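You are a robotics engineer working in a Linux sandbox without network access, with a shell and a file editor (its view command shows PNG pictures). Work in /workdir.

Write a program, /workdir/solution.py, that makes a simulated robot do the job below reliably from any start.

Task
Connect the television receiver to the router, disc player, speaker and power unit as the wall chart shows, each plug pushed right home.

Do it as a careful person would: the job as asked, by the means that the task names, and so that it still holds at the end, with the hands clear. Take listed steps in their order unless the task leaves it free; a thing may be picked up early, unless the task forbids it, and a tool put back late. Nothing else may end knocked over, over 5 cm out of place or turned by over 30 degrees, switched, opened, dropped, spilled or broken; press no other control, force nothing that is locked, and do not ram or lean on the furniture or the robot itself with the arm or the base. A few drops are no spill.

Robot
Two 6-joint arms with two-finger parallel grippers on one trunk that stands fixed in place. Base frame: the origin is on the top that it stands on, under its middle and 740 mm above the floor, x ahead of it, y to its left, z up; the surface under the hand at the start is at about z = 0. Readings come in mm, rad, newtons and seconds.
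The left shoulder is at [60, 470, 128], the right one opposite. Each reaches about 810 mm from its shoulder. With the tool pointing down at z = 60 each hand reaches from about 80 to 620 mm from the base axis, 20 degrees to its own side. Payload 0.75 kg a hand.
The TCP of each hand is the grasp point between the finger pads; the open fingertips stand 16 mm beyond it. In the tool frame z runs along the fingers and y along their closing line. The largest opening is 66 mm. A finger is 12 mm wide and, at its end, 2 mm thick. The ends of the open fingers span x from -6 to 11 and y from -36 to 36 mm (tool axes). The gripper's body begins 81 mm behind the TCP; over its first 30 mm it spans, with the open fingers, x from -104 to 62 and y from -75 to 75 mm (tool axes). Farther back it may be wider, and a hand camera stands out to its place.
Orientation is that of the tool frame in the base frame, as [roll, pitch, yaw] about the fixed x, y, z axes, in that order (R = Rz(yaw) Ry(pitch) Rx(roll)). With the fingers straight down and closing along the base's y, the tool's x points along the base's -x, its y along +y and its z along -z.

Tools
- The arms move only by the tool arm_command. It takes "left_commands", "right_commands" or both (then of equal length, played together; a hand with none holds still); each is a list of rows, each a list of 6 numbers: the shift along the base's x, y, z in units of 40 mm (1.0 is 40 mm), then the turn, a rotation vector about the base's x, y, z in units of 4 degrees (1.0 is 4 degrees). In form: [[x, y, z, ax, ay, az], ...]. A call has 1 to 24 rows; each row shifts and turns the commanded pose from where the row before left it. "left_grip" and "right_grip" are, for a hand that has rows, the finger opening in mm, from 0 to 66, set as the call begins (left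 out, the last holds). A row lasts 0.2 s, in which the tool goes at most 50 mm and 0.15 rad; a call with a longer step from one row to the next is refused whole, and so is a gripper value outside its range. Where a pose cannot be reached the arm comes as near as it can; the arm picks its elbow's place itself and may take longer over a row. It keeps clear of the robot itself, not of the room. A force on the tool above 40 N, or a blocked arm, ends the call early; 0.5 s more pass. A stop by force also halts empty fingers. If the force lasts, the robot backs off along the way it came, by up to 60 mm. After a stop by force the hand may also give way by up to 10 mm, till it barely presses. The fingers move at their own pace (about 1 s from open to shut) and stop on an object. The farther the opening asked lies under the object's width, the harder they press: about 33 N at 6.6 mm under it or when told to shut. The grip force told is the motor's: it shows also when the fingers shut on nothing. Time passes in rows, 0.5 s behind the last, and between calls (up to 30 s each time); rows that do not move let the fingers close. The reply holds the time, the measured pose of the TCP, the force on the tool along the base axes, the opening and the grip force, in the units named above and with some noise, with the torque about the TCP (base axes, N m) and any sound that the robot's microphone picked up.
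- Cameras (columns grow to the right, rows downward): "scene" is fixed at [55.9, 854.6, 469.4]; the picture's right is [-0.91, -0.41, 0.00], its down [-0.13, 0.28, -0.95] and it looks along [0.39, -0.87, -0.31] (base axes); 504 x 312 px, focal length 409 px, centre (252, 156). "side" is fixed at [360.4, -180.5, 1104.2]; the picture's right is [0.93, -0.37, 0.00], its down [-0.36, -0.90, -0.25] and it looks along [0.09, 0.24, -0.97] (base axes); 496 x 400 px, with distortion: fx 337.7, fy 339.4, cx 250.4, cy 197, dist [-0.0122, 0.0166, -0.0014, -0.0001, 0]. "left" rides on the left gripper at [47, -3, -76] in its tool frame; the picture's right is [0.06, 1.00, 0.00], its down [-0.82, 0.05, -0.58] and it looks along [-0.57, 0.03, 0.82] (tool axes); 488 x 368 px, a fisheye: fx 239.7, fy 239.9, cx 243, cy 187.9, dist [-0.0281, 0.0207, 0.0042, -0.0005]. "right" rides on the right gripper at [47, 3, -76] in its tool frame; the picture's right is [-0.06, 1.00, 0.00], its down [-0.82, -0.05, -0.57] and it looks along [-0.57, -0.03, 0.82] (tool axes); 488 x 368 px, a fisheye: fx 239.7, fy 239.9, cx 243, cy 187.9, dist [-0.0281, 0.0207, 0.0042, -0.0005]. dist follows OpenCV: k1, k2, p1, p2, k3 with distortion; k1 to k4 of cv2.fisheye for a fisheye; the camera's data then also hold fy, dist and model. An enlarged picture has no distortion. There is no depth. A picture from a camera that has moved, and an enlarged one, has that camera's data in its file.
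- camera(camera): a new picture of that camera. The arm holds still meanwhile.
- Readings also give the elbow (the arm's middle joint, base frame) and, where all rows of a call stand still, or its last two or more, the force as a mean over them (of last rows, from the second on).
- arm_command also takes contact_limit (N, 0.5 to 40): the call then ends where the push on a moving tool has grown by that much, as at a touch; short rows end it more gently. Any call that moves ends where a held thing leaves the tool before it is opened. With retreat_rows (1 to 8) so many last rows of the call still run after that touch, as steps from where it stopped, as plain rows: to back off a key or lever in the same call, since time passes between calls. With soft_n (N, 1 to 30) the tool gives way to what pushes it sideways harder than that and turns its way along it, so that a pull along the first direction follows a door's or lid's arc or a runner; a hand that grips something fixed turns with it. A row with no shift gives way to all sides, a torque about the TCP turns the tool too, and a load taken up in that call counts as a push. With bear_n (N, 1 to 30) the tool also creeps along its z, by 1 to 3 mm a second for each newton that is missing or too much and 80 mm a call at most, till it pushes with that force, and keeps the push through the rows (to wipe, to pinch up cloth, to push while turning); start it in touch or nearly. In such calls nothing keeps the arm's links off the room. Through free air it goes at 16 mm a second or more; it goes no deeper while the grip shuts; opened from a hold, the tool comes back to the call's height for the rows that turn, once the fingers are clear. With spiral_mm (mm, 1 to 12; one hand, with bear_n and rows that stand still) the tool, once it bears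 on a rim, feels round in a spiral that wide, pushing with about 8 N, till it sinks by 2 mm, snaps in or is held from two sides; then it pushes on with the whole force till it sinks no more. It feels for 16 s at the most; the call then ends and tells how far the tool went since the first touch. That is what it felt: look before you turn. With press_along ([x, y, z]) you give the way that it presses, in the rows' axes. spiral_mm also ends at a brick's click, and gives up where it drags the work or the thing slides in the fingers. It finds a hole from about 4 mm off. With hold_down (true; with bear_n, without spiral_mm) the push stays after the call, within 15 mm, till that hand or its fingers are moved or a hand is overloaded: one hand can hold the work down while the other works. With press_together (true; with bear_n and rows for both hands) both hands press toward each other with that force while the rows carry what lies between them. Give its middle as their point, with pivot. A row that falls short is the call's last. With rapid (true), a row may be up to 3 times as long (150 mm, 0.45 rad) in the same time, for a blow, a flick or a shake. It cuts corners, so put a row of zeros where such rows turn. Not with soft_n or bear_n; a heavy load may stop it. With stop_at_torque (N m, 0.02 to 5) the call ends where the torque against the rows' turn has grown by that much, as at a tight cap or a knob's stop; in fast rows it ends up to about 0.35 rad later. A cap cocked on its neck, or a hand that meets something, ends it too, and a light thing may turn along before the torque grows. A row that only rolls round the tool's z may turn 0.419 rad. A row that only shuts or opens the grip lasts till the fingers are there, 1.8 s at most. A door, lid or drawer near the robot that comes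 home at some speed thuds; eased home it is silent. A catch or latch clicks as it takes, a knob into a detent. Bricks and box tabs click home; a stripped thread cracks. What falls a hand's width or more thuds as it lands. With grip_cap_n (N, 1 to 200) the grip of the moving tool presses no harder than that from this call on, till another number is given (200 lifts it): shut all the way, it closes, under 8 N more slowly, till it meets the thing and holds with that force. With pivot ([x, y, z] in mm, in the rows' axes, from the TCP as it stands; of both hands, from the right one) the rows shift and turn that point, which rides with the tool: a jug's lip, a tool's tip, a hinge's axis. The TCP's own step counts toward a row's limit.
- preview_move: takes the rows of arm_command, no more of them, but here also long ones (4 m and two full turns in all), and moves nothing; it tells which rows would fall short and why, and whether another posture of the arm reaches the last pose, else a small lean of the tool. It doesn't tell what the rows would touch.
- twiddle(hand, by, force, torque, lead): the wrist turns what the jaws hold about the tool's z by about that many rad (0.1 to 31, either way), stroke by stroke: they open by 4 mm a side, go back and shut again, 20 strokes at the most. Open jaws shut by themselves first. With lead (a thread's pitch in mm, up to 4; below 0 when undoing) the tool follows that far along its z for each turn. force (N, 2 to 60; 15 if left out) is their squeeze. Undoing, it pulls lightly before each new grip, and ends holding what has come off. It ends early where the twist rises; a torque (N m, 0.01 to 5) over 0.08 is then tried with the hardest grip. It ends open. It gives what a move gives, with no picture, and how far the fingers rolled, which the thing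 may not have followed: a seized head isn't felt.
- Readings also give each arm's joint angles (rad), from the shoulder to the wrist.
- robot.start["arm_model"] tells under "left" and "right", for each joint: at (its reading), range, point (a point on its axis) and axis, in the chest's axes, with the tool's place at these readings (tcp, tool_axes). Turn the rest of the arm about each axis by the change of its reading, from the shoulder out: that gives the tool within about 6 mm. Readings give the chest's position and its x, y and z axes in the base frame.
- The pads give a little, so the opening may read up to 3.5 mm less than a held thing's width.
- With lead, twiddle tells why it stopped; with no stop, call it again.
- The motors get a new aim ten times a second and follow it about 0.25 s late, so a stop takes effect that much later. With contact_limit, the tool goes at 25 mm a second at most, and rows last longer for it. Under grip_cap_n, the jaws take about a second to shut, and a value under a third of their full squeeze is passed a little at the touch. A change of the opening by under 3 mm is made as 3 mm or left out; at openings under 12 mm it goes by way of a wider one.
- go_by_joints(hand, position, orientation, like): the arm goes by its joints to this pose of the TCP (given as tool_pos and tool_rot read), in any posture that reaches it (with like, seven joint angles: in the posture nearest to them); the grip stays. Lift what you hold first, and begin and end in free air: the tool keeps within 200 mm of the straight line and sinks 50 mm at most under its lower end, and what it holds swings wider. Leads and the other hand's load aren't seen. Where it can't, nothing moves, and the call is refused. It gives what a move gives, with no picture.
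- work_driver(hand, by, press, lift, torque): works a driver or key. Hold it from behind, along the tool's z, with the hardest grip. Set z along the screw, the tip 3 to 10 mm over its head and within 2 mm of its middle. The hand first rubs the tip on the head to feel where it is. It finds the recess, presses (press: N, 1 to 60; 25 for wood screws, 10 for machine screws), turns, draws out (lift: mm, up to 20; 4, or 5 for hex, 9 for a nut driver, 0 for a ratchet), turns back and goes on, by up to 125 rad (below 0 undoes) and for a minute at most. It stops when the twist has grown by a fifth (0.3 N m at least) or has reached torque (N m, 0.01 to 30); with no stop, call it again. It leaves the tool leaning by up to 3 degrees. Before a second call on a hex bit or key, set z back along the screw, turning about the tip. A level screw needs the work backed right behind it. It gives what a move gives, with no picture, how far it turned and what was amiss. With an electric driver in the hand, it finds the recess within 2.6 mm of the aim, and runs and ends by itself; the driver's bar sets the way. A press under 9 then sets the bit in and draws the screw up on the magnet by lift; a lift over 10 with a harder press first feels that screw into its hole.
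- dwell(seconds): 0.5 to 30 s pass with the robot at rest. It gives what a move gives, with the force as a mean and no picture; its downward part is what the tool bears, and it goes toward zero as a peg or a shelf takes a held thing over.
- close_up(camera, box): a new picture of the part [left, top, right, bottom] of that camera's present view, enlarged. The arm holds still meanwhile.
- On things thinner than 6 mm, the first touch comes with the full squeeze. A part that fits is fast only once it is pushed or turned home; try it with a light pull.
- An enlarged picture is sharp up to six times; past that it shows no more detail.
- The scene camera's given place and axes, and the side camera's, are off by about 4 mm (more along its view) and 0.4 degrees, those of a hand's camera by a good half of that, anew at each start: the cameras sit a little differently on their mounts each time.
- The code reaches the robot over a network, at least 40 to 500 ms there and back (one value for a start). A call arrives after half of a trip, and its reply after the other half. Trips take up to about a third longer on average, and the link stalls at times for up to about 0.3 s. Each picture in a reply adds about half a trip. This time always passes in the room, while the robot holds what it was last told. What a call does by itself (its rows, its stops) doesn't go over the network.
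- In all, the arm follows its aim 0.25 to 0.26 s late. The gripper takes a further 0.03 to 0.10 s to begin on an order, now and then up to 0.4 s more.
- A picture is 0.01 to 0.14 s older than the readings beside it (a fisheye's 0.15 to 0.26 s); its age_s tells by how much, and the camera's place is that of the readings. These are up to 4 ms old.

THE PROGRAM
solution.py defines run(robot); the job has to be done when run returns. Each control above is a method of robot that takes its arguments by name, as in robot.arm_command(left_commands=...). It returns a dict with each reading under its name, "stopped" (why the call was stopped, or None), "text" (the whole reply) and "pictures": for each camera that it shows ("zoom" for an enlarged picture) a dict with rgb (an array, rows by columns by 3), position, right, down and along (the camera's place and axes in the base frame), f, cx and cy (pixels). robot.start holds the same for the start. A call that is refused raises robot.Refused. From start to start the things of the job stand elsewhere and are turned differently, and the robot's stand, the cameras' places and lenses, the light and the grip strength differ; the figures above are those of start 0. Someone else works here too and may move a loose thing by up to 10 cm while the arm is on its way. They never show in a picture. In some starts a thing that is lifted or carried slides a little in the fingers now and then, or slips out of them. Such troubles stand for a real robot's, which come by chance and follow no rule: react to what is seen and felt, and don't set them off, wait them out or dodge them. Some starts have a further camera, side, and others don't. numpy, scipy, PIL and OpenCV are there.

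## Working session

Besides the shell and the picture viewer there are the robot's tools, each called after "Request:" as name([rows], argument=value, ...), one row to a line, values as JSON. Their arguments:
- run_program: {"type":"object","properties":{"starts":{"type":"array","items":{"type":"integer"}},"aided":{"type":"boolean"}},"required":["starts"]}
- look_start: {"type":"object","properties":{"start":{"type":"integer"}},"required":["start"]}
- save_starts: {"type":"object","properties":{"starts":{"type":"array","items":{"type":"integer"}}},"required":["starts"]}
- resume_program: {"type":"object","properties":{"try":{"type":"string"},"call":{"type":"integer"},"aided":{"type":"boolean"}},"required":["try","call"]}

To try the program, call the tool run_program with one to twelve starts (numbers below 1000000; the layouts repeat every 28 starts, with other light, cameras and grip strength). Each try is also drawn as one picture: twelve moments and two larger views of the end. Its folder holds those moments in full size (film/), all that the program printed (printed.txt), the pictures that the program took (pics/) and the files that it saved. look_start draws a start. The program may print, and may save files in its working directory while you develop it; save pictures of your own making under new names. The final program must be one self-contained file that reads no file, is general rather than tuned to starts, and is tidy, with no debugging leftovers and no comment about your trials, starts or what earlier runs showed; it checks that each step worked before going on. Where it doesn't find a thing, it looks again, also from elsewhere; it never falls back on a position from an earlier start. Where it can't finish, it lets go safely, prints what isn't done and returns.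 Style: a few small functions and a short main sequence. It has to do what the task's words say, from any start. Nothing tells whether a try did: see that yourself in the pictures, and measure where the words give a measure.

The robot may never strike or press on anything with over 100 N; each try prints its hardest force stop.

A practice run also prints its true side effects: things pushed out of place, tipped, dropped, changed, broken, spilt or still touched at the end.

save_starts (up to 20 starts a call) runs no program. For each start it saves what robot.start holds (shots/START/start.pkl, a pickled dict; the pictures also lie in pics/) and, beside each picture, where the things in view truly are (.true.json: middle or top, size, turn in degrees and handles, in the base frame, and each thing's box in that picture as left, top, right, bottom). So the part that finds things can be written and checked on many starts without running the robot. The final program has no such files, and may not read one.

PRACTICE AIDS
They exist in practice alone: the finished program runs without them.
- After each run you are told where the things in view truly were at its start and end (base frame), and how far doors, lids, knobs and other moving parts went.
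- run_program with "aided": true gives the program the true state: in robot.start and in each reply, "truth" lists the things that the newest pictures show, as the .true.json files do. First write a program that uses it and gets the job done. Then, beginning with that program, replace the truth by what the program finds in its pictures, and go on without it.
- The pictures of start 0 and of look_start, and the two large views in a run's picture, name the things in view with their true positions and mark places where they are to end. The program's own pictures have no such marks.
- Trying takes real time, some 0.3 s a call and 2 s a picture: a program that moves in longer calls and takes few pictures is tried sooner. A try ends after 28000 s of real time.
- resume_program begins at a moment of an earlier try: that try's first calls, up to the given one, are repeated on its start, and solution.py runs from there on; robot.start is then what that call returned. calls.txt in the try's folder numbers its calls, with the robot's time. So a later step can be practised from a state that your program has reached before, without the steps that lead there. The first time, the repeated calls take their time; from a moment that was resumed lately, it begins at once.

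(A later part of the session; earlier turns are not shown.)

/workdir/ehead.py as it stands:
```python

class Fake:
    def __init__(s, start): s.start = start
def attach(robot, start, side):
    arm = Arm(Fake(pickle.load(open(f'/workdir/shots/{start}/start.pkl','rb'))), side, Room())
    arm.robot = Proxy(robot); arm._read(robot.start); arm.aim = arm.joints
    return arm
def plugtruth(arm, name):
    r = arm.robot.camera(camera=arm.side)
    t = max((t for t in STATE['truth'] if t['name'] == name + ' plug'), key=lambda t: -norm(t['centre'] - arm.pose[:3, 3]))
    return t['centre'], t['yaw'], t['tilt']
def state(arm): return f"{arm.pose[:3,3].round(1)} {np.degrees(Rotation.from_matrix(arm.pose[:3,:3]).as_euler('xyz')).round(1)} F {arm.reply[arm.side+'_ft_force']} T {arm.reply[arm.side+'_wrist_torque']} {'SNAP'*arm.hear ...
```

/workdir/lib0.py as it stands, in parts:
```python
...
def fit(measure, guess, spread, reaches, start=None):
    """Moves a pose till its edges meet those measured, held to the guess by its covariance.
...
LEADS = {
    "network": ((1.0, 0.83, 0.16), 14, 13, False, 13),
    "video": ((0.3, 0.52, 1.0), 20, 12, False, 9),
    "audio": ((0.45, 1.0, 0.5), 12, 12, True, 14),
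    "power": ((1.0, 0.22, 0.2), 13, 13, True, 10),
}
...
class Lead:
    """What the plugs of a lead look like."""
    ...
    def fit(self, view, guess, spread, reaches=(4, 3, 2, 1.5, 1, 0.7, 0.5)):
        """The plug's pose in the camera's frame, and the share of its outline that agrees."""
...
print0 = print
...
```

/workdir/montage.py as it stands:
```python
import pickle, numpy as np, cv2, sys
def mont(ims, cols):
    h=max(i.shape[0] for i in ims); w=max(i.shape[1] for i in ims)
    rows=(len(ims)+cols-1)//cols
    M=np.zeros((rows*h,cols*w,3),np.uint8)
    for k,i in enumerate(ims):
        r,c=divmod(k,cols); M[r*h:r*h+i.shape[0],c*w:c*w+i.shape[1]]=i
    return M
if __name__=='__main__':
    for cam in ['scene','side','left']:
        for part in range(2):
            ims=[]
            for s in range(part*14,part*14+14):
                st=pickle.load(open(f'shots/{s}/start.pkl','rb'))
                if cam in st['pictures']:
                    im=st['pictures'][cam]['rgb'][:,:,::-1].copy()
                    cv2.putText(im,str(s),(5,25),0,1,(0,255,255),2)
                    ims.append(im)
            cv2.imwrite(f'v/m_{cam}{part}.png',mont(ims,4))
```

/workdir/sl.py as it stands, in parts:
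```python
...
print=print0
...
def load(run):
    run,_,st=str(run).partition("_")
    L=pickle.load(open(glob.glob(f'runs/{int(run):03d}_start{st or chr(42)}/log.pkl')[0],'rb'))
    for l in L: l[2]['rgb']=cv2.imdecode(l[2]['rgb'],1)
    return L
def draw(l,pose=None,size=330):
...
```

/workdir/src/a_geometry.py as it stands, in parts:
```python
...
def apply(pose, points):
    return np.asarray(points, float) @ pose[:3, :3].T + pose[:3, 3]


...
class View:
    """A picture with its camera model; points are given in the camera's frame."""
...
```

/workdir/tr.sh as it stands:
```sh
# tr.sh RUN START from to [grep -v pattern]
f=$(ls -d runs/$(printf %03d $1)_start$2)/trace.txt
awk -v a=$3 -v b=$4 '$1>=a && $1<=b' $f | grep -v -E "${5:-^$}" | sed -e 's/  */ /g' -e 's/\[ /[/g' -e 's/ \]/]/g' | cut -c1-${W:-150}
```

Request:
resume_program(try="018_start1", call=709, aided=true)

```text
start 1: the program ran to its end; ended at 1275 s after 32 calls; force stops 0; side effects: power lead a is still touched; picture: runs/024_start1/film.png
truly, at the start (base frame, mm): network lead middle [256.0, 151.0, 3.0]; network plug middle [374.0, 199.0, 7.0], turned -92.0 degrees; network plug middle [370.0, 95.0, 7.0], turned -92.0 degrees; video lead middle [230.0, 287.0, 3.0]; video plug middle [336.0, 355.0, 6.0], turned -82.0 degrees; video plug middle [351.0, 252.0, 6.0], turned -82.0 degrees; audio lead middle [315.0, -164.0, 3.0]; audio plug middle [441.0, -186.0, 6.0], turned -124.0 degrees; audio plug middle [383.0, -272.0, 6.0], turned -124.0 degrees; power lead middle [316.0, -16.0, 3.0]; power plug middle [432.0, 33.0, 7.0], turned -92.0 degrees; power plug middle [429.0, -72.0, 7.0], turned -92.0 degrees; speaker middle [574.0, -192.0, 85.0], turned -90.0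 degrees; disc player middle [574.0, 238.0, 43.0], turned -90.0 degrees; router middle [574.0, 362.0, 80.0], turned -90.0 degrees; receiver middle [574.0, 5.0, 45.0], turned -90.0 degrees
truly, at the end (base frame, mm): network lead middle [388.0, 238.0, 22.0]; network plug middle [486.0, 362.0, 45.0], turned -89.0 degrees; network plug middle [486.0, 118.0, 45.0], turned -90.0 degrees; video lead middle [376.0, 113.0, 22.0]; video plug middle [483.0, 198.0, 45.0], turned -90.0 degrees; video plug middle [484.0, 28.0, 44.0], turned -91.0 degrees; audio lead middle [375.0, -105.0, 22.0]; audio plug middle [481.0, -17.0, 45.0], turned -89.0 degrees; audio plug middle [487.0, -192.0, 45.0], turned -90.0 degrees; power lead middle [375.0, -193.0, 20.0]; power plug middle [480.0, -107.0, 43.0], turned -89.0 degrees; power plug middle [484.0, -283.0, 44.0], turned -90.0 degrees; speaker middle [575.0, -192.0, 85.0], turned -90.0 degrees; receiver middle [575.0, 5.0, 45.0], turned -90.0 degrees; power unit middle [575.0, -283.0, 45.0], turned -90.0 degrees; copper-ended battery middle [295.0, 475.0, 13.0], turned -90.0 degrees
0 0 [ 469.8 -101.    56. ] [ 179.8   39.6 -178.2] F [0.6, 1.0, -2.6]   ([481.0, -107.0, 43.0], -90.0, 96)
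0 2 [ 469.  -101.1   55.9] [-179.9   39.5 -177.9] F [0.6, -0.1, -6.7]   ([480.0, -107.0, 43.0], -90.0, 96)
0 4 [ 468.3 -101.2   56.2] [-179.8   39.2 -178. ] F [-0.7, -1.3, -9.6]   ([479.0, -107.0, 43.0], -90.0, 95)
0 6 [ 468.2 -101.2   56.9] [-179.7   39.2 -177.9] F [0.4, 0.7, -10.3]   ([479.0, -107.0, 44.0], -90.0, 94)
0 8 [ 468.  -101.2   59.1] [-179.6   39.  -178.3] F [-1.7, -0.7, -9.9]   ([479.0, -107.0, 45.0], -91.0, 90)
0 -2 [ 467.9 -100.9   58.8] [-179.7   39.3 -178.5] F [-1.7, -1.2, 3.7]   ([479.0, -106.0, 45.0], -91.0, 90)
0 -4 [ 467.7 -100.7   58.3] [-179.5   39.8 -178.3] F [-0.5, 1.3, 7.8]   ([479.0, -107.0, 45.0], -91.0, 91)
0 -6 [ 467.5 -100.4   56.8] [-179.3   40.3 -178.1] F [0.5, 2.4, 8.0]   ([479.0, -106.0, 44.0], -91.0, 93)
0 -8 [ 467.1 -100.6   55.1] [-178.9   40.7 -177.7] F [1.4, 1.2, 9.1]   ([479.0, -107.0, 43.0], -91.0, 96)
0 4 [ 467.1 -100.9   55.6] [-178.5   40.8 -177.2] F [1.9, 1.2, -9.7]   ([478.0, -107.0, 43.0], -90.0, 96)
0 6 [ 466.1 -100.6   56.3] [-178.4   40.5 -177.3] F [-2.6, -1.3, -10.4]   ([477.0, -107.0, 43.0], -90.0, 95)
10 0 [ 466.1 -100.9   56.3] [-178.5   40.5 -177.5] F [-8.4, 2.1, -1.4]   ([477.0, -107.0, 43.0], -91.0, 95)
14 0 [ 466.7 -101.5   56.1] [-178.3   40.4 -177. ] F [-13.9, -2.5, -4.4]   ([478.0, -107.0, 43.0], -90.0, 95)
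17 0 [ 466.9 -101.6   56.2] [-178.2   40.4 -177. ] F [-13.6, 4.2, -3.7]   ([478.0, -107.0, 43.0], -90.0, 95)
20 0 [ 467.7 -102.1   56.4] [-178.    40.5 -176.6] F [-16.5, -0.7, -6.1]   ([479.0, -107.0, 43.0], -90.0, 95)
22 0 [ 468.9 -102.2   56.7] [-178.    40.5 -176.4] F [-16.1, 4.9, -4.9]   ([480.0, -107.0, 43.0], -89.0, 94)
```

```bash
cd /workdir; for r in "18 1" "18 0"; do W=220 sh tr.sh $r 0 720 | grep -E "PLAN|held share|plug share" | grep -E "PLAN|true-est" | sed -e 's/share//' -e 's/ at \[.*//' | awk '/PLAN/{print; n=0; next} {n++; print}' | grep -v "^$" | cut -c1-125 | head -64; done | awk '/PLAN/{print substr($0,1,50); c=0; next} {c++; if (c<=4) print}'
```

```text
 22 plug  0.83 [1.2 -2.6 -1.3 -0.4 0.8 -2.5] | true-est [1.3 -2. 1.6] yaw 0 tilt 90 vs 91
 23 plug  0.82 [1.2 -2. -1.3 0.6 -0.4 -2.1] | true-est [1.3 -1.5 1.9] yaw 0 tilt 90 vs 90
 23 PLAN network ('receiver', 'NETWORK') left [40]
 26 plug  0.72 [-1.6 -3.1 -0.3 0.3 -1.3 0.1] | true-est [3.1 1.1 2.2] yaw 0 tilt 90 vs 89
 36 held  0.60 [-0.2 -0.9 0.6 0.1 0.2 -0.2] | true-est [1.5 0.3 1.8] yaw 0 tilt 90 vs 90
 39 held  0.58 [-0.4 -0. -0.6 0.1 -0. -0.] | true-est [2.1 0.5 2.3] yaw 0 tilt 90 vs 90
 59 plug  0.72 [0.5 0.1 0. -1.2 0.4 -0.2] | true-est [3.3 0. 0.9] yaw 0 tilt 90 vs 90
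 62 PLAN network ('router', 'NETWORK') left [40] [
 65 plug  0.73 [-0.8 -1.8 -0.6 -0.4 -0.5 -0.2] | true-est [2.7 -0. 2.4] yaw 1 tilt 90 vs 89
 75 held  0.60 [0. -1.4 0.3 0.5 0.5 -1.7] | true-est [1.6 0.4 1.3] yaw 0 tilt 90 vs 90
 78 held  0.59 [0.1 0.2 -0.1 0.1 0. 0.2] | true-est [2.3 0.9 2.] yaw 0 tilt 90 vs 90
 95 plug  0.73 [1.2 -0. -0. 0. -0. 0.8] | true-est [1.8 -0.9 1.] yaw 0 tilt 90 vs 90
 99 PLAN video ('receiver', 'VIDEO IN') left [40] 
 102 plug  0.67 [-0.1 -0.5 -1.3 0.6 0.4 0.4] | true-est [2.4 0. 1.7] yaw -0 tilt 90 vs 91
 112 plug  0.82 [-1.5 -1.8 -1.2 0.1 2.2 -3.7] | true-est [2.1 -0.3 1.6] yaw -0 tilt 87 vs 92
 113 plug  0.71 [-2.4 -2.8 -0.9 0.6 1. -6.] | true-est [1.9 -0. 0.6] yaw 0 tilt 90 vs 91
 113 PLAN video ('receiver', 'VIDEO IN') left [40]
 116 plug  0.74 [0.8 -1.1 -0.6 -0. 1. 0.] | true-est [2.1 1. 1.9] yaw -0 tilt 87 vs 93
 132 plug  0.83 [-0.9 -0.9 -1.2 0.3 -1. -1.9] | true-est [2.4 -0.6 1.5] yaw -0 tilt 90 vs 89
 133 plug  0.78 [-0.3 1.8 -1. 0.5 1. 2.4] | true-est [1.3 -0.4 0.8] yaw -0 tilt 90 vs 91
 133 PLAN video ('receiver', 'VIDEO IN') left [40]
 136 plug  0.76 [0.6 -0.9 -0.6 -0.2 1.2 0.3] | true-est [1.9 0.4 1.8] yaw -0 tilt 90 vs 90
 146 held  0.64 [-1.2 -1.1 0.8 -0.4 0.8 -0.9] | true-est [2.9 0.2 1.] yaw 0 tilt 90 vs 91
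 149 held  0.61 [-0.3 -0.3 0. 0.2 0.1 0.1] | true-est [3.7 0.5 1.2] yaw 0 tilt 91 vs 90
 167 held  0.63 [0.1 0.3 0.3 0.2 0. 0.1] | true-est [2.9 0.1 0.6] yaw 0 tilt 91 vs 90
 212 PLAN video ('disc player', 'VIDEO OUT') left 
 215 plug  0.76 [0.4 0.8 -1.9 -0.2 -0.2 0.1] | true-est [2.2 -1.7 2.2] yaw 0 tilt 90 vs 90
 225 held  0.67 [-0.5 -0.7 0.6 -1.1 0.3 0.6] | true-est [2.4 -0.3 0.9] yaw -0 tilt 90 vs 91
 228 held  0.67 [-0. 0.2 0.2 0.1 0.2 -0.1] | true-est [2.8 -0.4 1.5] yaw 0 tilt 90 vs 90
 247 plug  0.74 [-0.6 0.1 -0. -0.7 0.8 -0.8] | true-est [3.5 -0.7 0.8] yaw 1 tilt 90 vs 91
 252 PLAN audio ('receiver', 'AUDIO OUT') right [4
 255 plug  0.71 [-0.2 -0.5 0.6 -0. 0.5 -0.2] | true-est [6.2 -1.3 -0.9] yaw 1 tilt 90 vs 90
 264 held  0.45 [0.6 0.9 -0.3 -0.1 1.3 -0.3] | true-est [7.4 -0.4 -0.9] yaw 0 tilt 89 vs 92
 267 held  0.41 [-0.4 -0.7 -0.4 0.2 0.7 -0.1] | true-est [7.5 -0.3 -0.3] yaw 0 tilt 90 vs 91
 291 plug  0.70 [-6.5 -0.2 0. 0.6 -1. 0.4] | true-est [5.7 -0.6 0.2] yaw -0 tilt 91 vs 89
 394 PLAN audio ('speaker', 'AUDIO IN') right [40]
 397 plug  0.71 [-0. -1.8 1. -0.1 0.9 -0.2] | true-est [5.9 -1.8 -1.1] yaw 0 tilt 90 vs 90
 408 held  0.50 [-0.7 -0.6 -0.5 -0.1 0.3 -1.9] | true-est [7.7 0.1 -0.8] yaw 0 tilt 90 vs 90
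 411 held  0.49 [-0.1 0.2 0.3 -0. 0.1 0.1] | true-est [7.8 -0.5 -0.9] yaw 0 tilt 91 vs 90
 435 plug  0.72 [0.5 0. 0. -0. -0.4 0.5] | true-est [4.1 -0.2 1.1] yaw 0 tilt 90 vs 90
 23 PLAN network ('router', 'NETWORK') left [40] [
 26 plug  0.73 [-1.1 -0.6 -1.7 -0.7 -1.8 -0.1] | true-est [2.6 1.7 3.] yaw -0 tilt 90 vs 89
 35 held  0.59 [-2.2 1.1 -0.9 -0.2 1.1 0.8] | true-est [1.4 1.2 1.5] yaw -0 tilt 88 vs 91
 38 held  0.59 [-0.4 -0.2 0.1 -0.2 0.3 -0.1] | true-est [2.1 1.8 1.6] yaw -0 tilt 90 vs 90
 69 plug  0.74 [-0.3 -0.1 -0. 0.5 -1.2 1.] | true-est [2.7 1.8 1.3] yaw -0 tilt 91 vs 89
 73 PLAN network ('receiver', 'NETWORK') left [34]
 76 plug  0.75 [-0.1 1. -1.6 -1.1 -0.2 -0.2] | true-est [2. 0. 2.6] yaw -0 tilt 90 vs 90
 85 held  0.63 [-0.5 0.5 0.3 -0.5 -0.3 0.5] | true-est [3.7 1.6 1.6] yaw -0 tilt 93 vs 87
 88 held  0.60 [-0.5 0.3 -0.1 0.1 0.1 0.1] | true-est [3.6 1.3 1.4] yaw -0 tilt 89 vs 91
 111 plug  0.74 [0.3 0.2 0. -0. 0.6 -0.4] | true-est [3.5 2.3 0.8] yaw 0 tilt 90 vs 91
 115 PLAN video ('receiver', 'VIDEO IN') left [40]
 118 plug  0.73 [3. -0.9 -2.8 1.5 4.6 1.4] | true-est [1.2 0.3 3.6] yaw -0 tilt 82 vs 97
 128 held  0.61 [-0.7 -0.2 0.9 -0.4 -2.4 -0.4] | true-est [2.1 1.5 2.1] yaw -0 tilt 93 vs 88
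 131 held  0.58 [-0.6 0.1 0. -0. -0.3 -0.] | true-est [2.3 1.4 2.2] yaw -0 tilt 91 vs 90
 149 plug  0.66 [-1.8 0.1 0. -0.8 1.1 -0.6] | true-est [5.4 1.8 0.7] yaw 1 tilt 90 vs 91
 153 PLAN video ('disc player', 'VIDEO OUT') left 
 156 plug  0.74 [2.2 -2.9 -2. -0.6 -1.3 -0.] | true-est [1.8 0.3 3.] yaw -0 tilt 90 vs 90
 166 held  0.64 [-0.1 0.4 0.9 -0.1 0.8 0.4] | true-est [1.8 0.9 1.9] yaw -0 tilt 89 vs 91
 169 held  0.60 [-0.6 -0. 0. -0.1 0.1 0.1] | true-est [2.5 0.4 0.9] yaw -0 tilt 90 vs 90
 188 plug  0.76 [0.1 0. -0. -0.5 0.7 0.] | true-est [4.2 0.8 0.8] yaw -0 tilt 90 vs 91
 193 PLAN audio ('speaker', 'AUDIO IN') right [40]
 196 plug  0.66 [-0.5 1.4 0.5 0.1 1.3 0.4] | true-est [6. 0.7 -0.5] yaw 0 tilt 90 vs 91
 205 held  0.44 [-1.8 -0.3 -0.3 0.1 -0.8 0.2] | true-est [6.6 -0. 0.3] yaw 0 tilt 91 vs 90
 208 held  0.43 [-0.3 0.1 -0.2 0. -0.1 -0.1] | true-est [6.5 -0.9 0.4] yaw -0 tilt 90 vs 90
 225 plug  0.67 [-0.1 -0.1 0. 0.5 -0.2 0.1] | true-est [2.8 -0.6 1.] yaw -0 tilt 91 vs 90
 228 PLAN audio ('receiver', 'AUDIO OUT') right [4
 231 plug  0.70 [-2.3 0.4 0.5 -0.3 -0.1 0.2] | true-est [5.2 0.3 -0.5] yaw -0 tilt 90 vs 90
 241 held  0.42 [0.4 -0.6 1. 0.1 0. 0.] | true-est [5.6 0.3 -0.7] yaw -1 tilt 91 vs 90
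 244 held  0.45 [-0.3 -0.1 -0.1 0. -0.2 -0.] | true-est [5.4 0.1 -1.] yaw -0 tilt 90 vs 90
 263 plug  0.65 [-0.1 0.1 -0. -0.1 0.6 -0.8] | true-est [1.5 -1. 0.9] yaw -1 tilt 91 vs 91
 269 PLAN power ('receiver', 'POWER') right [40] [
 272 plug  0.71 [-2. -0.2 -0. -0.7 0.1 0.3] | true-est [4.3 -0.3 0.1] yaw -1 tilt 90 vs 90
 281 held  0.50 [-1.6 -0.9 -0.6 0. -0.5 0.4] | true-est [2.5 0.2 0.5] yaw -1 tilt 91 vs 89
 284 held  0.51 [-0.3 0.2 -0.2 -0. 0.3 -0.] | true-est [3.8 -0.6 -0.1] yaw -0 tilt 89 vs 91
 303 plug  0.73 [0. 0. 0. -0.3 -0.4 0.1] | true-est [2.5 -0.6 1.1] yaw -0 tilt 90 vs 90
 306 PLAN power ('power unit', 'POWER') right [40]
 309 plug  0.64 [-1.1 0.6 -0.6 1.2 -0.9 4.8] | true-est [2.7 -0.2 1.3] yaw 0 tilt 90 vs 91
 327 plug  0.82 [-1. -1.3 0.5 0.9 0.2 -4.1] | true-est [2. 0.7 -0.1] yaw 0 tilt 90 vs 90
 328 plug  0.07 [0.6 -0.1 -0. 0. -0.1 -0.2] | true-est [-11.4 -7.1 38.5] yaw -157 tilt 90 vs 90
 328 PLAN power ('power unit', 'POWER') right [40]
 331 plug  0.74 [-1.2 -0.3 -0.9 -0.4 0.3 0.1] | true-est [3.1 0.3 0.7] yaw 0 tilt 90 vs 91
 355 plug  0.81 [-2. -0.8 0.4 -0.4 0.6 -3.3] | true-est [0.8 0.3 -0.1] yaw 0 tilt 90 vs 91
 356 plug  0.06 [1.1 0.3 -0. 0. 0. 2.3] | true-est [-11. -6.4 38.5] yaw -159 tilt 90 vs 90
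 356 PLAN power ('power unit', 'POWER') right [40]
 359 plug  0.72 [-1. -1.1 -1.6 -0.3 -0.5 0.1] | true-est [2.3 1. 1.6] yaw 0 tilt 90 vs 90
 370 held  0.49 [-0.7 -0.9 0.2 0. 0.9 -0.2] | true-est [2.8 0. 0.6] yaw -0 tilt 89 vs 91
 373 held  0.43 [-4.7 -0.4 11. 0.1 -27.3 -0.2] | true-est [2.9 -1.3 1.] yaw 8 tilt 123 vs 63
 416 plug  0.83 [0.8 -0.3 -0.6 0.3 2.2 -4.5] | true-est [2.9 1.8 1.6] yaw 1 tilt 87 vs 92
 432 PLAN power ('power unit', 'POWER') right [0, 
```

```bash
cd /workdir; cat > q.py <<'EOF'
from sl import *
L=load('18_1')
ims=[draw(l,size=420) for l in L if l[0] in('plug','held') and l[3] in (255,267,291,435,397,677,689,713,671)]
cv2.imwrite('v/a.png',mont(ims,3))
EOF
python q.py
```

```text
(no output)
```

View /workdir/v/a.png

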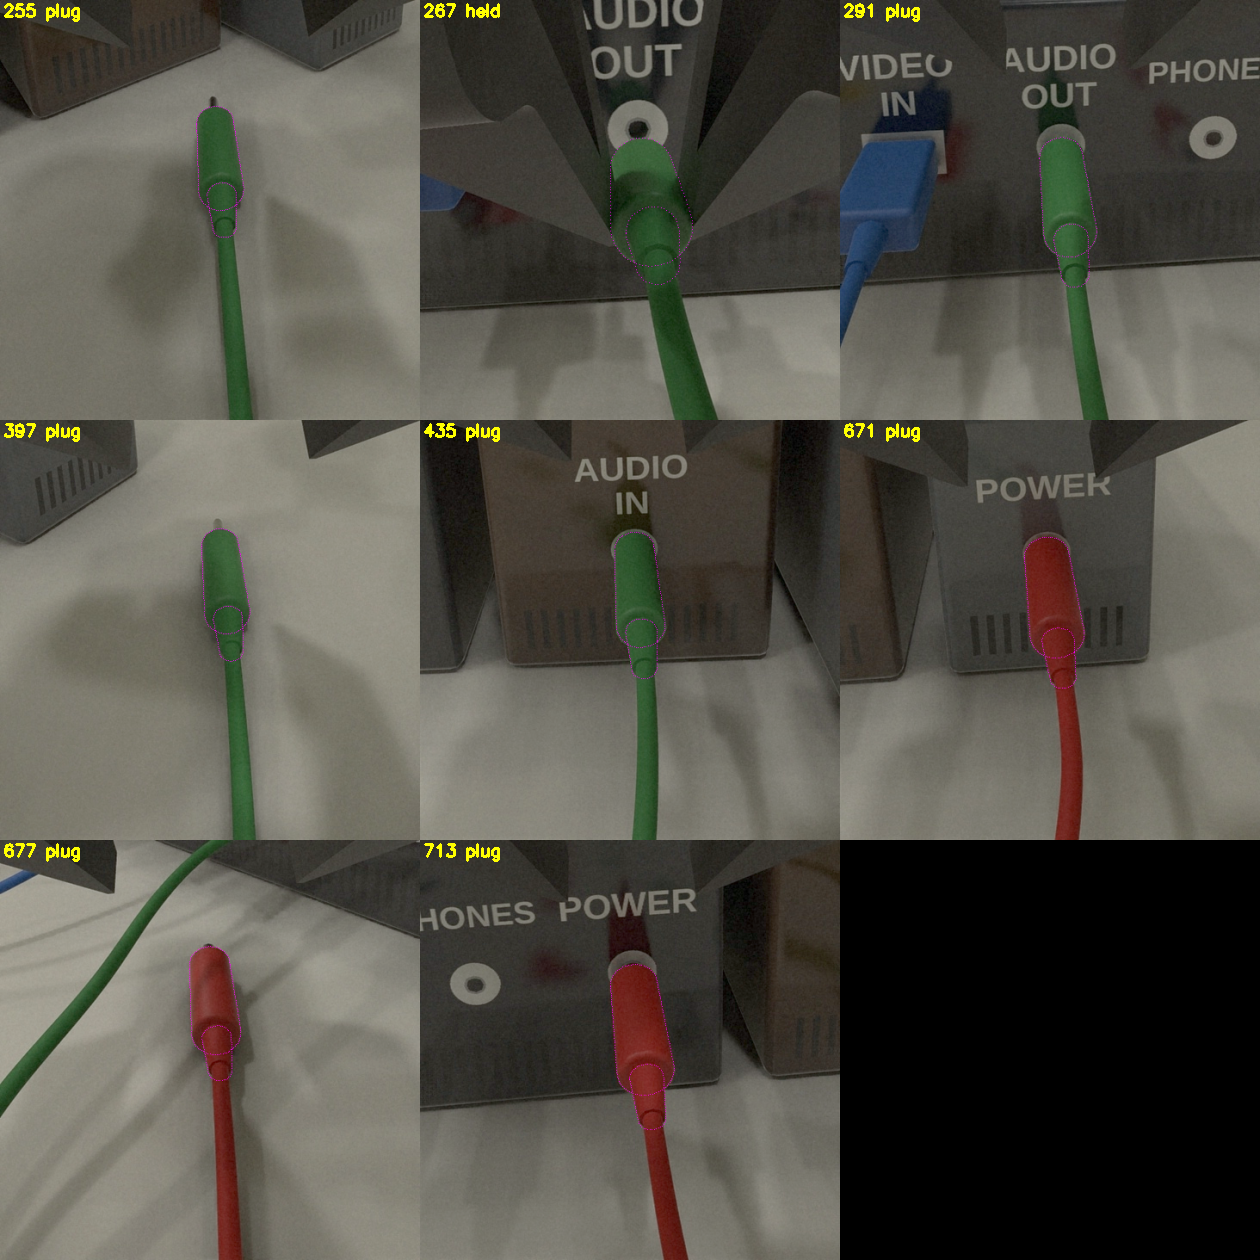

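```bash
cd /workdir; cat > calib_size.py <<'EOF'
from sl import *
import re, lib0
def samples(runs):
    out=[]
    for run in runs:
        L=[l for l in load(run) if l[0] in('plug','held')]
        r,_,st=run.partition('_')
        T=[t for t in open(f'runs/{int(r):03d}_start{st}/trace.txt') if ' plug share' in t or ' held share' in t]
        assert len(L)==len(T)
        for l,t in zip(L,T):
            m=re.search(r'share ([\d.]+).*true-est \[([^\]]*)\] yaw (\S+) tilt (\d+) vs (\d+) at \[([^\]]*)\]',t)
            if not m or float(m[1])<0.4: continue
            e=np.array(m[2].split(),float); at=np.array(m[6].split(','),float)
            if norm(e)>10 or abs(int(m[4])-90)>3: continue
            kind='held' if l[0]=='held' else 'seat' if at[2]>30 else 'far' if l[4][2,3]>200 else 'table'
            out.append((kind,l,e,at))
    return out
if __name__=='__main__':
    S=samples(sys.argv[1:])
    base=dict(lib0.LEADS)
    for name in LEADS:
        for grow in (-0.3,0,0.3,0.6):
            c,w,h,r,tip=base[name]; lib0.LEADS[name]=(c,w+grow,h+grow,r,tip); lead=Lead(name); res={}
            for kind in('table','held','seat'):
                E=[]
                for k,l,e,at in [s for s in S if s[0]==kind and s[1][1]==name][:10]:
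                    p,sh=lead.fit(View(l[2]),l[4],np.diag([6,3,5,.03,.05,.05])**2)
                    d=apply(inv(l[4])@p,[-13,0,0])-[-13,0,0]
                    E.append((e[2]-d[2]-0.9,sh))
                E=np.array(E); res[kind]=f'{kind} n={len(E)} {E[:,0].mean():5.1f}±{E[:,0].std():.1f} sh {E[:,1].mean():.2f}' if len(E) else ''
            print(name,grow,' | '.join(res.values()))
EOF
python calib_size.py 18_0 18_1 17_1
```

```text
network -0.3 table n=10  -0.1±0.7 sh 0.72 | held n=8  -0.2±0.5 sh 0.58 | seat n=4  -1.7±1.2 sh 0.71
network 0 table n=10   2.0±0.8 sh 0.72 | held n=8   0.9±0.4 sh 0.58 | seat n=4   0.7±1.0 sh 0.72
network 0.3 table n=10   4.0±0.6 sh 0.72 | held n=8   2.1±0.4 sh 0.58 | seat n=4   3.1±0.8 sh 0.72
network 0.6 table n=10   5.9±0.6 sh 0.72 | held n=8   3.2±0.5 sh 0.57 | seat n=4   5.2±0.6 sh 0.73
video -0.3 table n=9  -0.7±0.9 sh 0.59 | held n=10  -0.3±0.6 sh 0.59 | seat n=6  -0.8±0.6 sh 0.72
video 0 table n=9   0.8±0.9 sh 0.59 | held n=10   0.3±0.6 sh 0.58 | seat n=6   0.7±0.6 sh 0.71
video 0.3 table n=9   2.2±0.9 sh 0.58 | held n=10   0.9±0.5 sh 0.57 | seat n=6   2.2±0.6 sh 0.70
video 0.6 table n=9   3.6±1.1 sh 0.58 | held n=10   1.4±0.5 sh 0.55 | seat n=6   3.5±0.4 sh 0.69
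audio -0.3 table n=10  -3.1±0.8 sh 0.63 | held n=10  -2.3±0.5 sh 0.43 | seat n=9  -4.3±0.8 sh 0.68
audio 0 table n=10  -1.5±0.7 sh 0.65 | held n=10  -1.6±0.6 sh 0.43 | seat n=9  -2.4±0.6 sh 0.69
audio 0.3 table n=10   0.2±0.6 sh 0.65 | held n=10  -0.7±0.7 sh 0.45 | seat n=9  -0.2±0.7 sh 0.70
audio 0.6 table n=10   2.0±0.6 sh 0.65 | held n=10   0.4±0.7 sh 0.45 | seat n=9   1.7±0.8 sh 0.71
power -0.3 table n=10  -1.8±1.6 sh 0.69 | held n=6  -1.8±0.2 sh 0.47 | seat n=2  -3.6±0.0 sh 0.72
power 0 table n=10   0.2±1.2 sh 0.71 | held n=6  -0.9±0.2 sh 0.49 | seat n=2  -1.3±0.1 sh 0.73
power 0.3 table n=10   2.2±0.9 sh 0.72 | held n=6   0.2±0.3 sh 0.50 | seat n=2   1.2±0.0 sh 0.75
power 0.6 table n=10   4.0±0.9 sh 0.71 | held n=6   1.3±0.3 sh 0.49 | seat n=2   3.5±0.0 sh 0.75
```

```bash
cd /workdir; for r in "18 1" "18 0"; do sh tr.sh $r 0 720 | grep " obs " | awk '{n=$4; if ($5!="score") {n=n $5; s=$7; u=$9} else {s=$6; u=$8}; printf "%s:%s:%s/%s ", $1, substr(n,1,4), s, u} END {print ""}'; done; python - <<'EOF'
import pickle,numpy as np
s=pickle.load(open('/workdir/shots/1/start.pkl','rb'))
for side in('left','right'): print(np.round(s['arm_model'][side]['range'],2).tolist(), s['arm_model'][side]['at'])
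print(s['text'][:100]); print(s.keys())
EOF
grep -m3 "out of reach" runs/018_start0/trace.txt | cut -c1-400
```

```text
3:rece:0.70/1559 5:disc:0.86/1268 5:rout:0.89/646 7:rece:0.54/1184 9:disc:0.84/1173 9:rout:0.78/587 12:rece:0.72/1586 14:spea:0.72/436 14:powe:0.86/481 16:rece:0.41/915 18:spea:0.76/393 18:powe:0.73/436 35:rece:0.80/969 40:rece:1.00/228 58:rece:0.69/661 74:rout:0.57/407 79:rout:1.00/308 94:rout:0.66/473 145:rece:0.52/1107 150:rece:1.00/314 166:rece:0.59/1218 171:rece:1.00/324 184:rece:0.58/1184 189:rece:1.00/298 208:rece:0.67/1081 224:disc:0.74/1021 229:disc:1.00/633 246:disc:0.72/1002 263:rece:0.51/1068 268:rece:1.00/339 290:rece:0.66/1120 316:rece:0.60/1050 341:rece:0.64/1066 407:spea:0.52/295 412:spea:1.00/291 434:spea:0.56/312 631:powe:0.74/408 636:powe:1.00/296 670:powe:0.59/365 686:rece:0.67/819 691:rece:1.00/217 712:rece:0.62/617 
3:rece:0.58/924 5:disc:0.73/1093 5:rout:0.75/533 7:rece:0.45/692 9:disc:0.72/1033 9:rout:0.48/337 12:rece:0.64/1216 14:spea:0.61/274 14:powe:0.70/409 16:rece:0.39/769 18:spea:0.69/301 18:powe:0.68/387 34:rout:0.52/368 39:rout:1.00/274 68:rout:0.68/434 84:rece:0.70/623 89:rece:1.00/153 110:rece:0.66/484 127:rece:0.61/925 132:rece:1.00/212 148:rece:0.69/858 165:disc:0.67/926 170:disc:1.00/555 187:disc:0.73/1027 204:spea:0.35/186 209:spea:1.00/220 224:spea:0.59/263 240:rece:0.49/907 245:rece:1.00/300 262:rece:0.61/941 280:rece:0.60/713 285:rece:1.00/203 302:rece:0.55/505 340:powe:0.22/64 342:powe:0.12/31 344:powe:0.17/74 367:powe:0.23/109 369:powe:0.40/219 374:powe:1.00/179 
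[[-3.05, 3.05], [-1.82, 1.22], [0.0, 0.0], [0.03, 3.11], [-3.05, 3.05], [-1.83, 2.2], [-3.05, 3.05]] [0.69551, 0.06999, 0.0, 1.41372, -0.0007, 1.67203, 0.69132]
[[-3.05, 3.05], [-1.82, 1.22], [0.0, 0.0], [0.03, 3.11], [-3.05, 3.05], [-1.83, 2.2], [-3.05, 3.05]] [0.94562, 0.53826, 0.0, 0.71995, 0.00052, 1.90154, 0.94003]
t: 0.0
left_tool_pos: [349.0, 229.0, 249.5]
left_tool_rot: [3.133, -0.011, 3.138]
left_ft_force: [-0
dict_keys(['stopped', 'text', 't', 'left_tool_pos', 'left_tool_rot', 'left_ft_force', 'left_wrist_torque', 'left_opening', 'left_grasp_force', 'left_joint angles', 'left_elbow', 'right_tool_pos', 'right_tool_rot', 'right_ft_force', 'right_wrist_torque', 'right_opening', 'right_grasp_force', 'right_joint angles', 'right_elbow', 'chest position', 'chest axes', 'pictures', 'arm_model'])
 375 ! right hand out of reach, approached as far as the arm can: row 13 (row 13: joint 6 at its end (1 is at the shoulder); short by 14.0 mm and 0.07 rad)
 377 ! right hand out of reach, approached as far as the arm can: row 10 (row 10: joint 5 at its end (1 is at the shoulder); short by 19.0 mm and 0.07 rad)
 378 ! right hand out of reach, approached as far as the arm can: row 20 (row 20: joint 5 at its end (1 is at the shoulder); short by 14.0 mm and 0.105 rad)
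```

```bash
cd /workdir; cat > e1.py <<'EOF'
def run(robot):
    def show(tag, r): print0(tag, r['left_tool_pos'], r['left_tool_rot'], r['stopped'], [l[:160] for l in r['text'].split('\n') if 'reach' in l or 'command' in l])
    Z = [[0] * 6]
    show('start', robot.start)
    show('up', robot.arm_command(left_commands=[[0, 0, 1, 0, 0, 0]] * 16 + Z * 2))
    show('down', robot.arm_command(left_commands=[[0, 0, -1, 0, 0, 0]] * 6 + Z * 2))
    r = robot.start
    show('joints', robot.go_by_joints(hand='left', position=r['left_tool_pos'], orientation=r['left_tool_rot'], like=r['left_joint angles']))
    r = robot.arm_command(left_commands=Z * 2); show('still', r)
    show('null', robot.go_by_joints(hand='left', position=r['left_tool_pos'], orientation=r['left_tool_rot'], like=r['left_joint angles']))
EOF
cat lib0.py ehead.py e1.py > solution.py
```

```text
(no output)
```

Request:
run_program(starts=[1])

```text
start 1: the program ran to its end; ended at 7 s after 5 calls; force stops 0; side effects: none; picture: runs/025_start1/film.png
truly, at the start (base frame, mm): network lead middle [256.0, 151.0, 3.0]; network plug middle [374.0, 199.0, 7.0], turned -92.0 degrees; network plug middle [370.0, 95.0, 7.0], turned -92.0 degrees; video lead middle [230.0, 287.0, 3.0]; video plug middle [336.0, 355.0, 6.0], turned -82.0 degrees; video plug middle [351.0, 252.0, 6.0], turned -82.0 degrees; audio lead middle [315.0, -164.0, 3.0]; audio plug middle [441.0, -186.0, 6.0], turned -124.0 degrees; audio plug middle [383.0, -272.0, 6.0], turned -124.0 degrees; power lead middle [316.0, -16.0, 3.0]; power plug middle [432.0, 33.0, 7.0], turned -92.0 degrees; power plug middle [429.0, -72.0, 7.0], turned -92.0 degrees; speaker middle [574.0, -192.0, 85.0], turned -90.0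 degrees; disc player middle [574.0, 238.0, 43.0], turned -90.0 degrees; router middle [574.0, 362.0, 80.0], turned -90.0 degrees; receiver middle [574.0, 5.0, 45.0], turned -90.0 degrees
truly, at the end (base frame, mm): network lead middle [256.0, 151.0, 3.0]; network plug middle [374.0, 199.0, 7.0], turned -92.0 degrees; network plug middle [370.0, 95.0, 7.0], turned -92.0 degrees; video lead middle [230.0, 287.0, 3.0]; video plug middle [336.0, 355.0, 6.0], turned -82.0 degrees; video plug middle [351.0, 252.0, 6.0], turned -82.0 degrees; audio lead middle [315.0, -164.0, 3.0]; audio plug middle [441.0, -186.0, 6.0], turned -124.0 degrees; audio plug middle [383.0, -272.0, 6.0], turned -124.0 degrees; power lead middle [316.0, -16.0, 3.0]; power plug middle [432.0, 33.0, 7.0], turned -92.0 degrees; power plug middle [429.0, -72.0, 7.0], turned -92.0 degrees; disc player middle [574.0, 238.0, 43.0], turned -90.0 degrees; router middle [574.0, 362.0, 80.0], turned -90.0 degrees; speaker middle [574.0, -192.0, 85.0], turned -90.0 degrees; receiver middle [574.0, 5.0, 45.0], turned -90.0 degrees
start [349.0, 229.0, 249.5] [3.133, -0.011, 3.138] None []
up [348.4, 229.2, 376.8] [3.136, -0.007, 3.14] None ['left hand out of reach, approached as far as the arm can: row 4 (row 4: joint 5 at its end (1 is at the shoulder); short by 36.0 mm and 0.0 rad)']
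down [349.2, 230.0, 138.4] [-3.142, 0.0, 3.138] None []
joints [350.0, 229.3, 236.0] [3.11, -0.038, 3.141] None []
still [349.9, 229.4, 236.5] [3.11, -0.038, 3.14] None []
null [350.0, 229.0, 235.5] [3.11, -0.04, 3.14] None []
```

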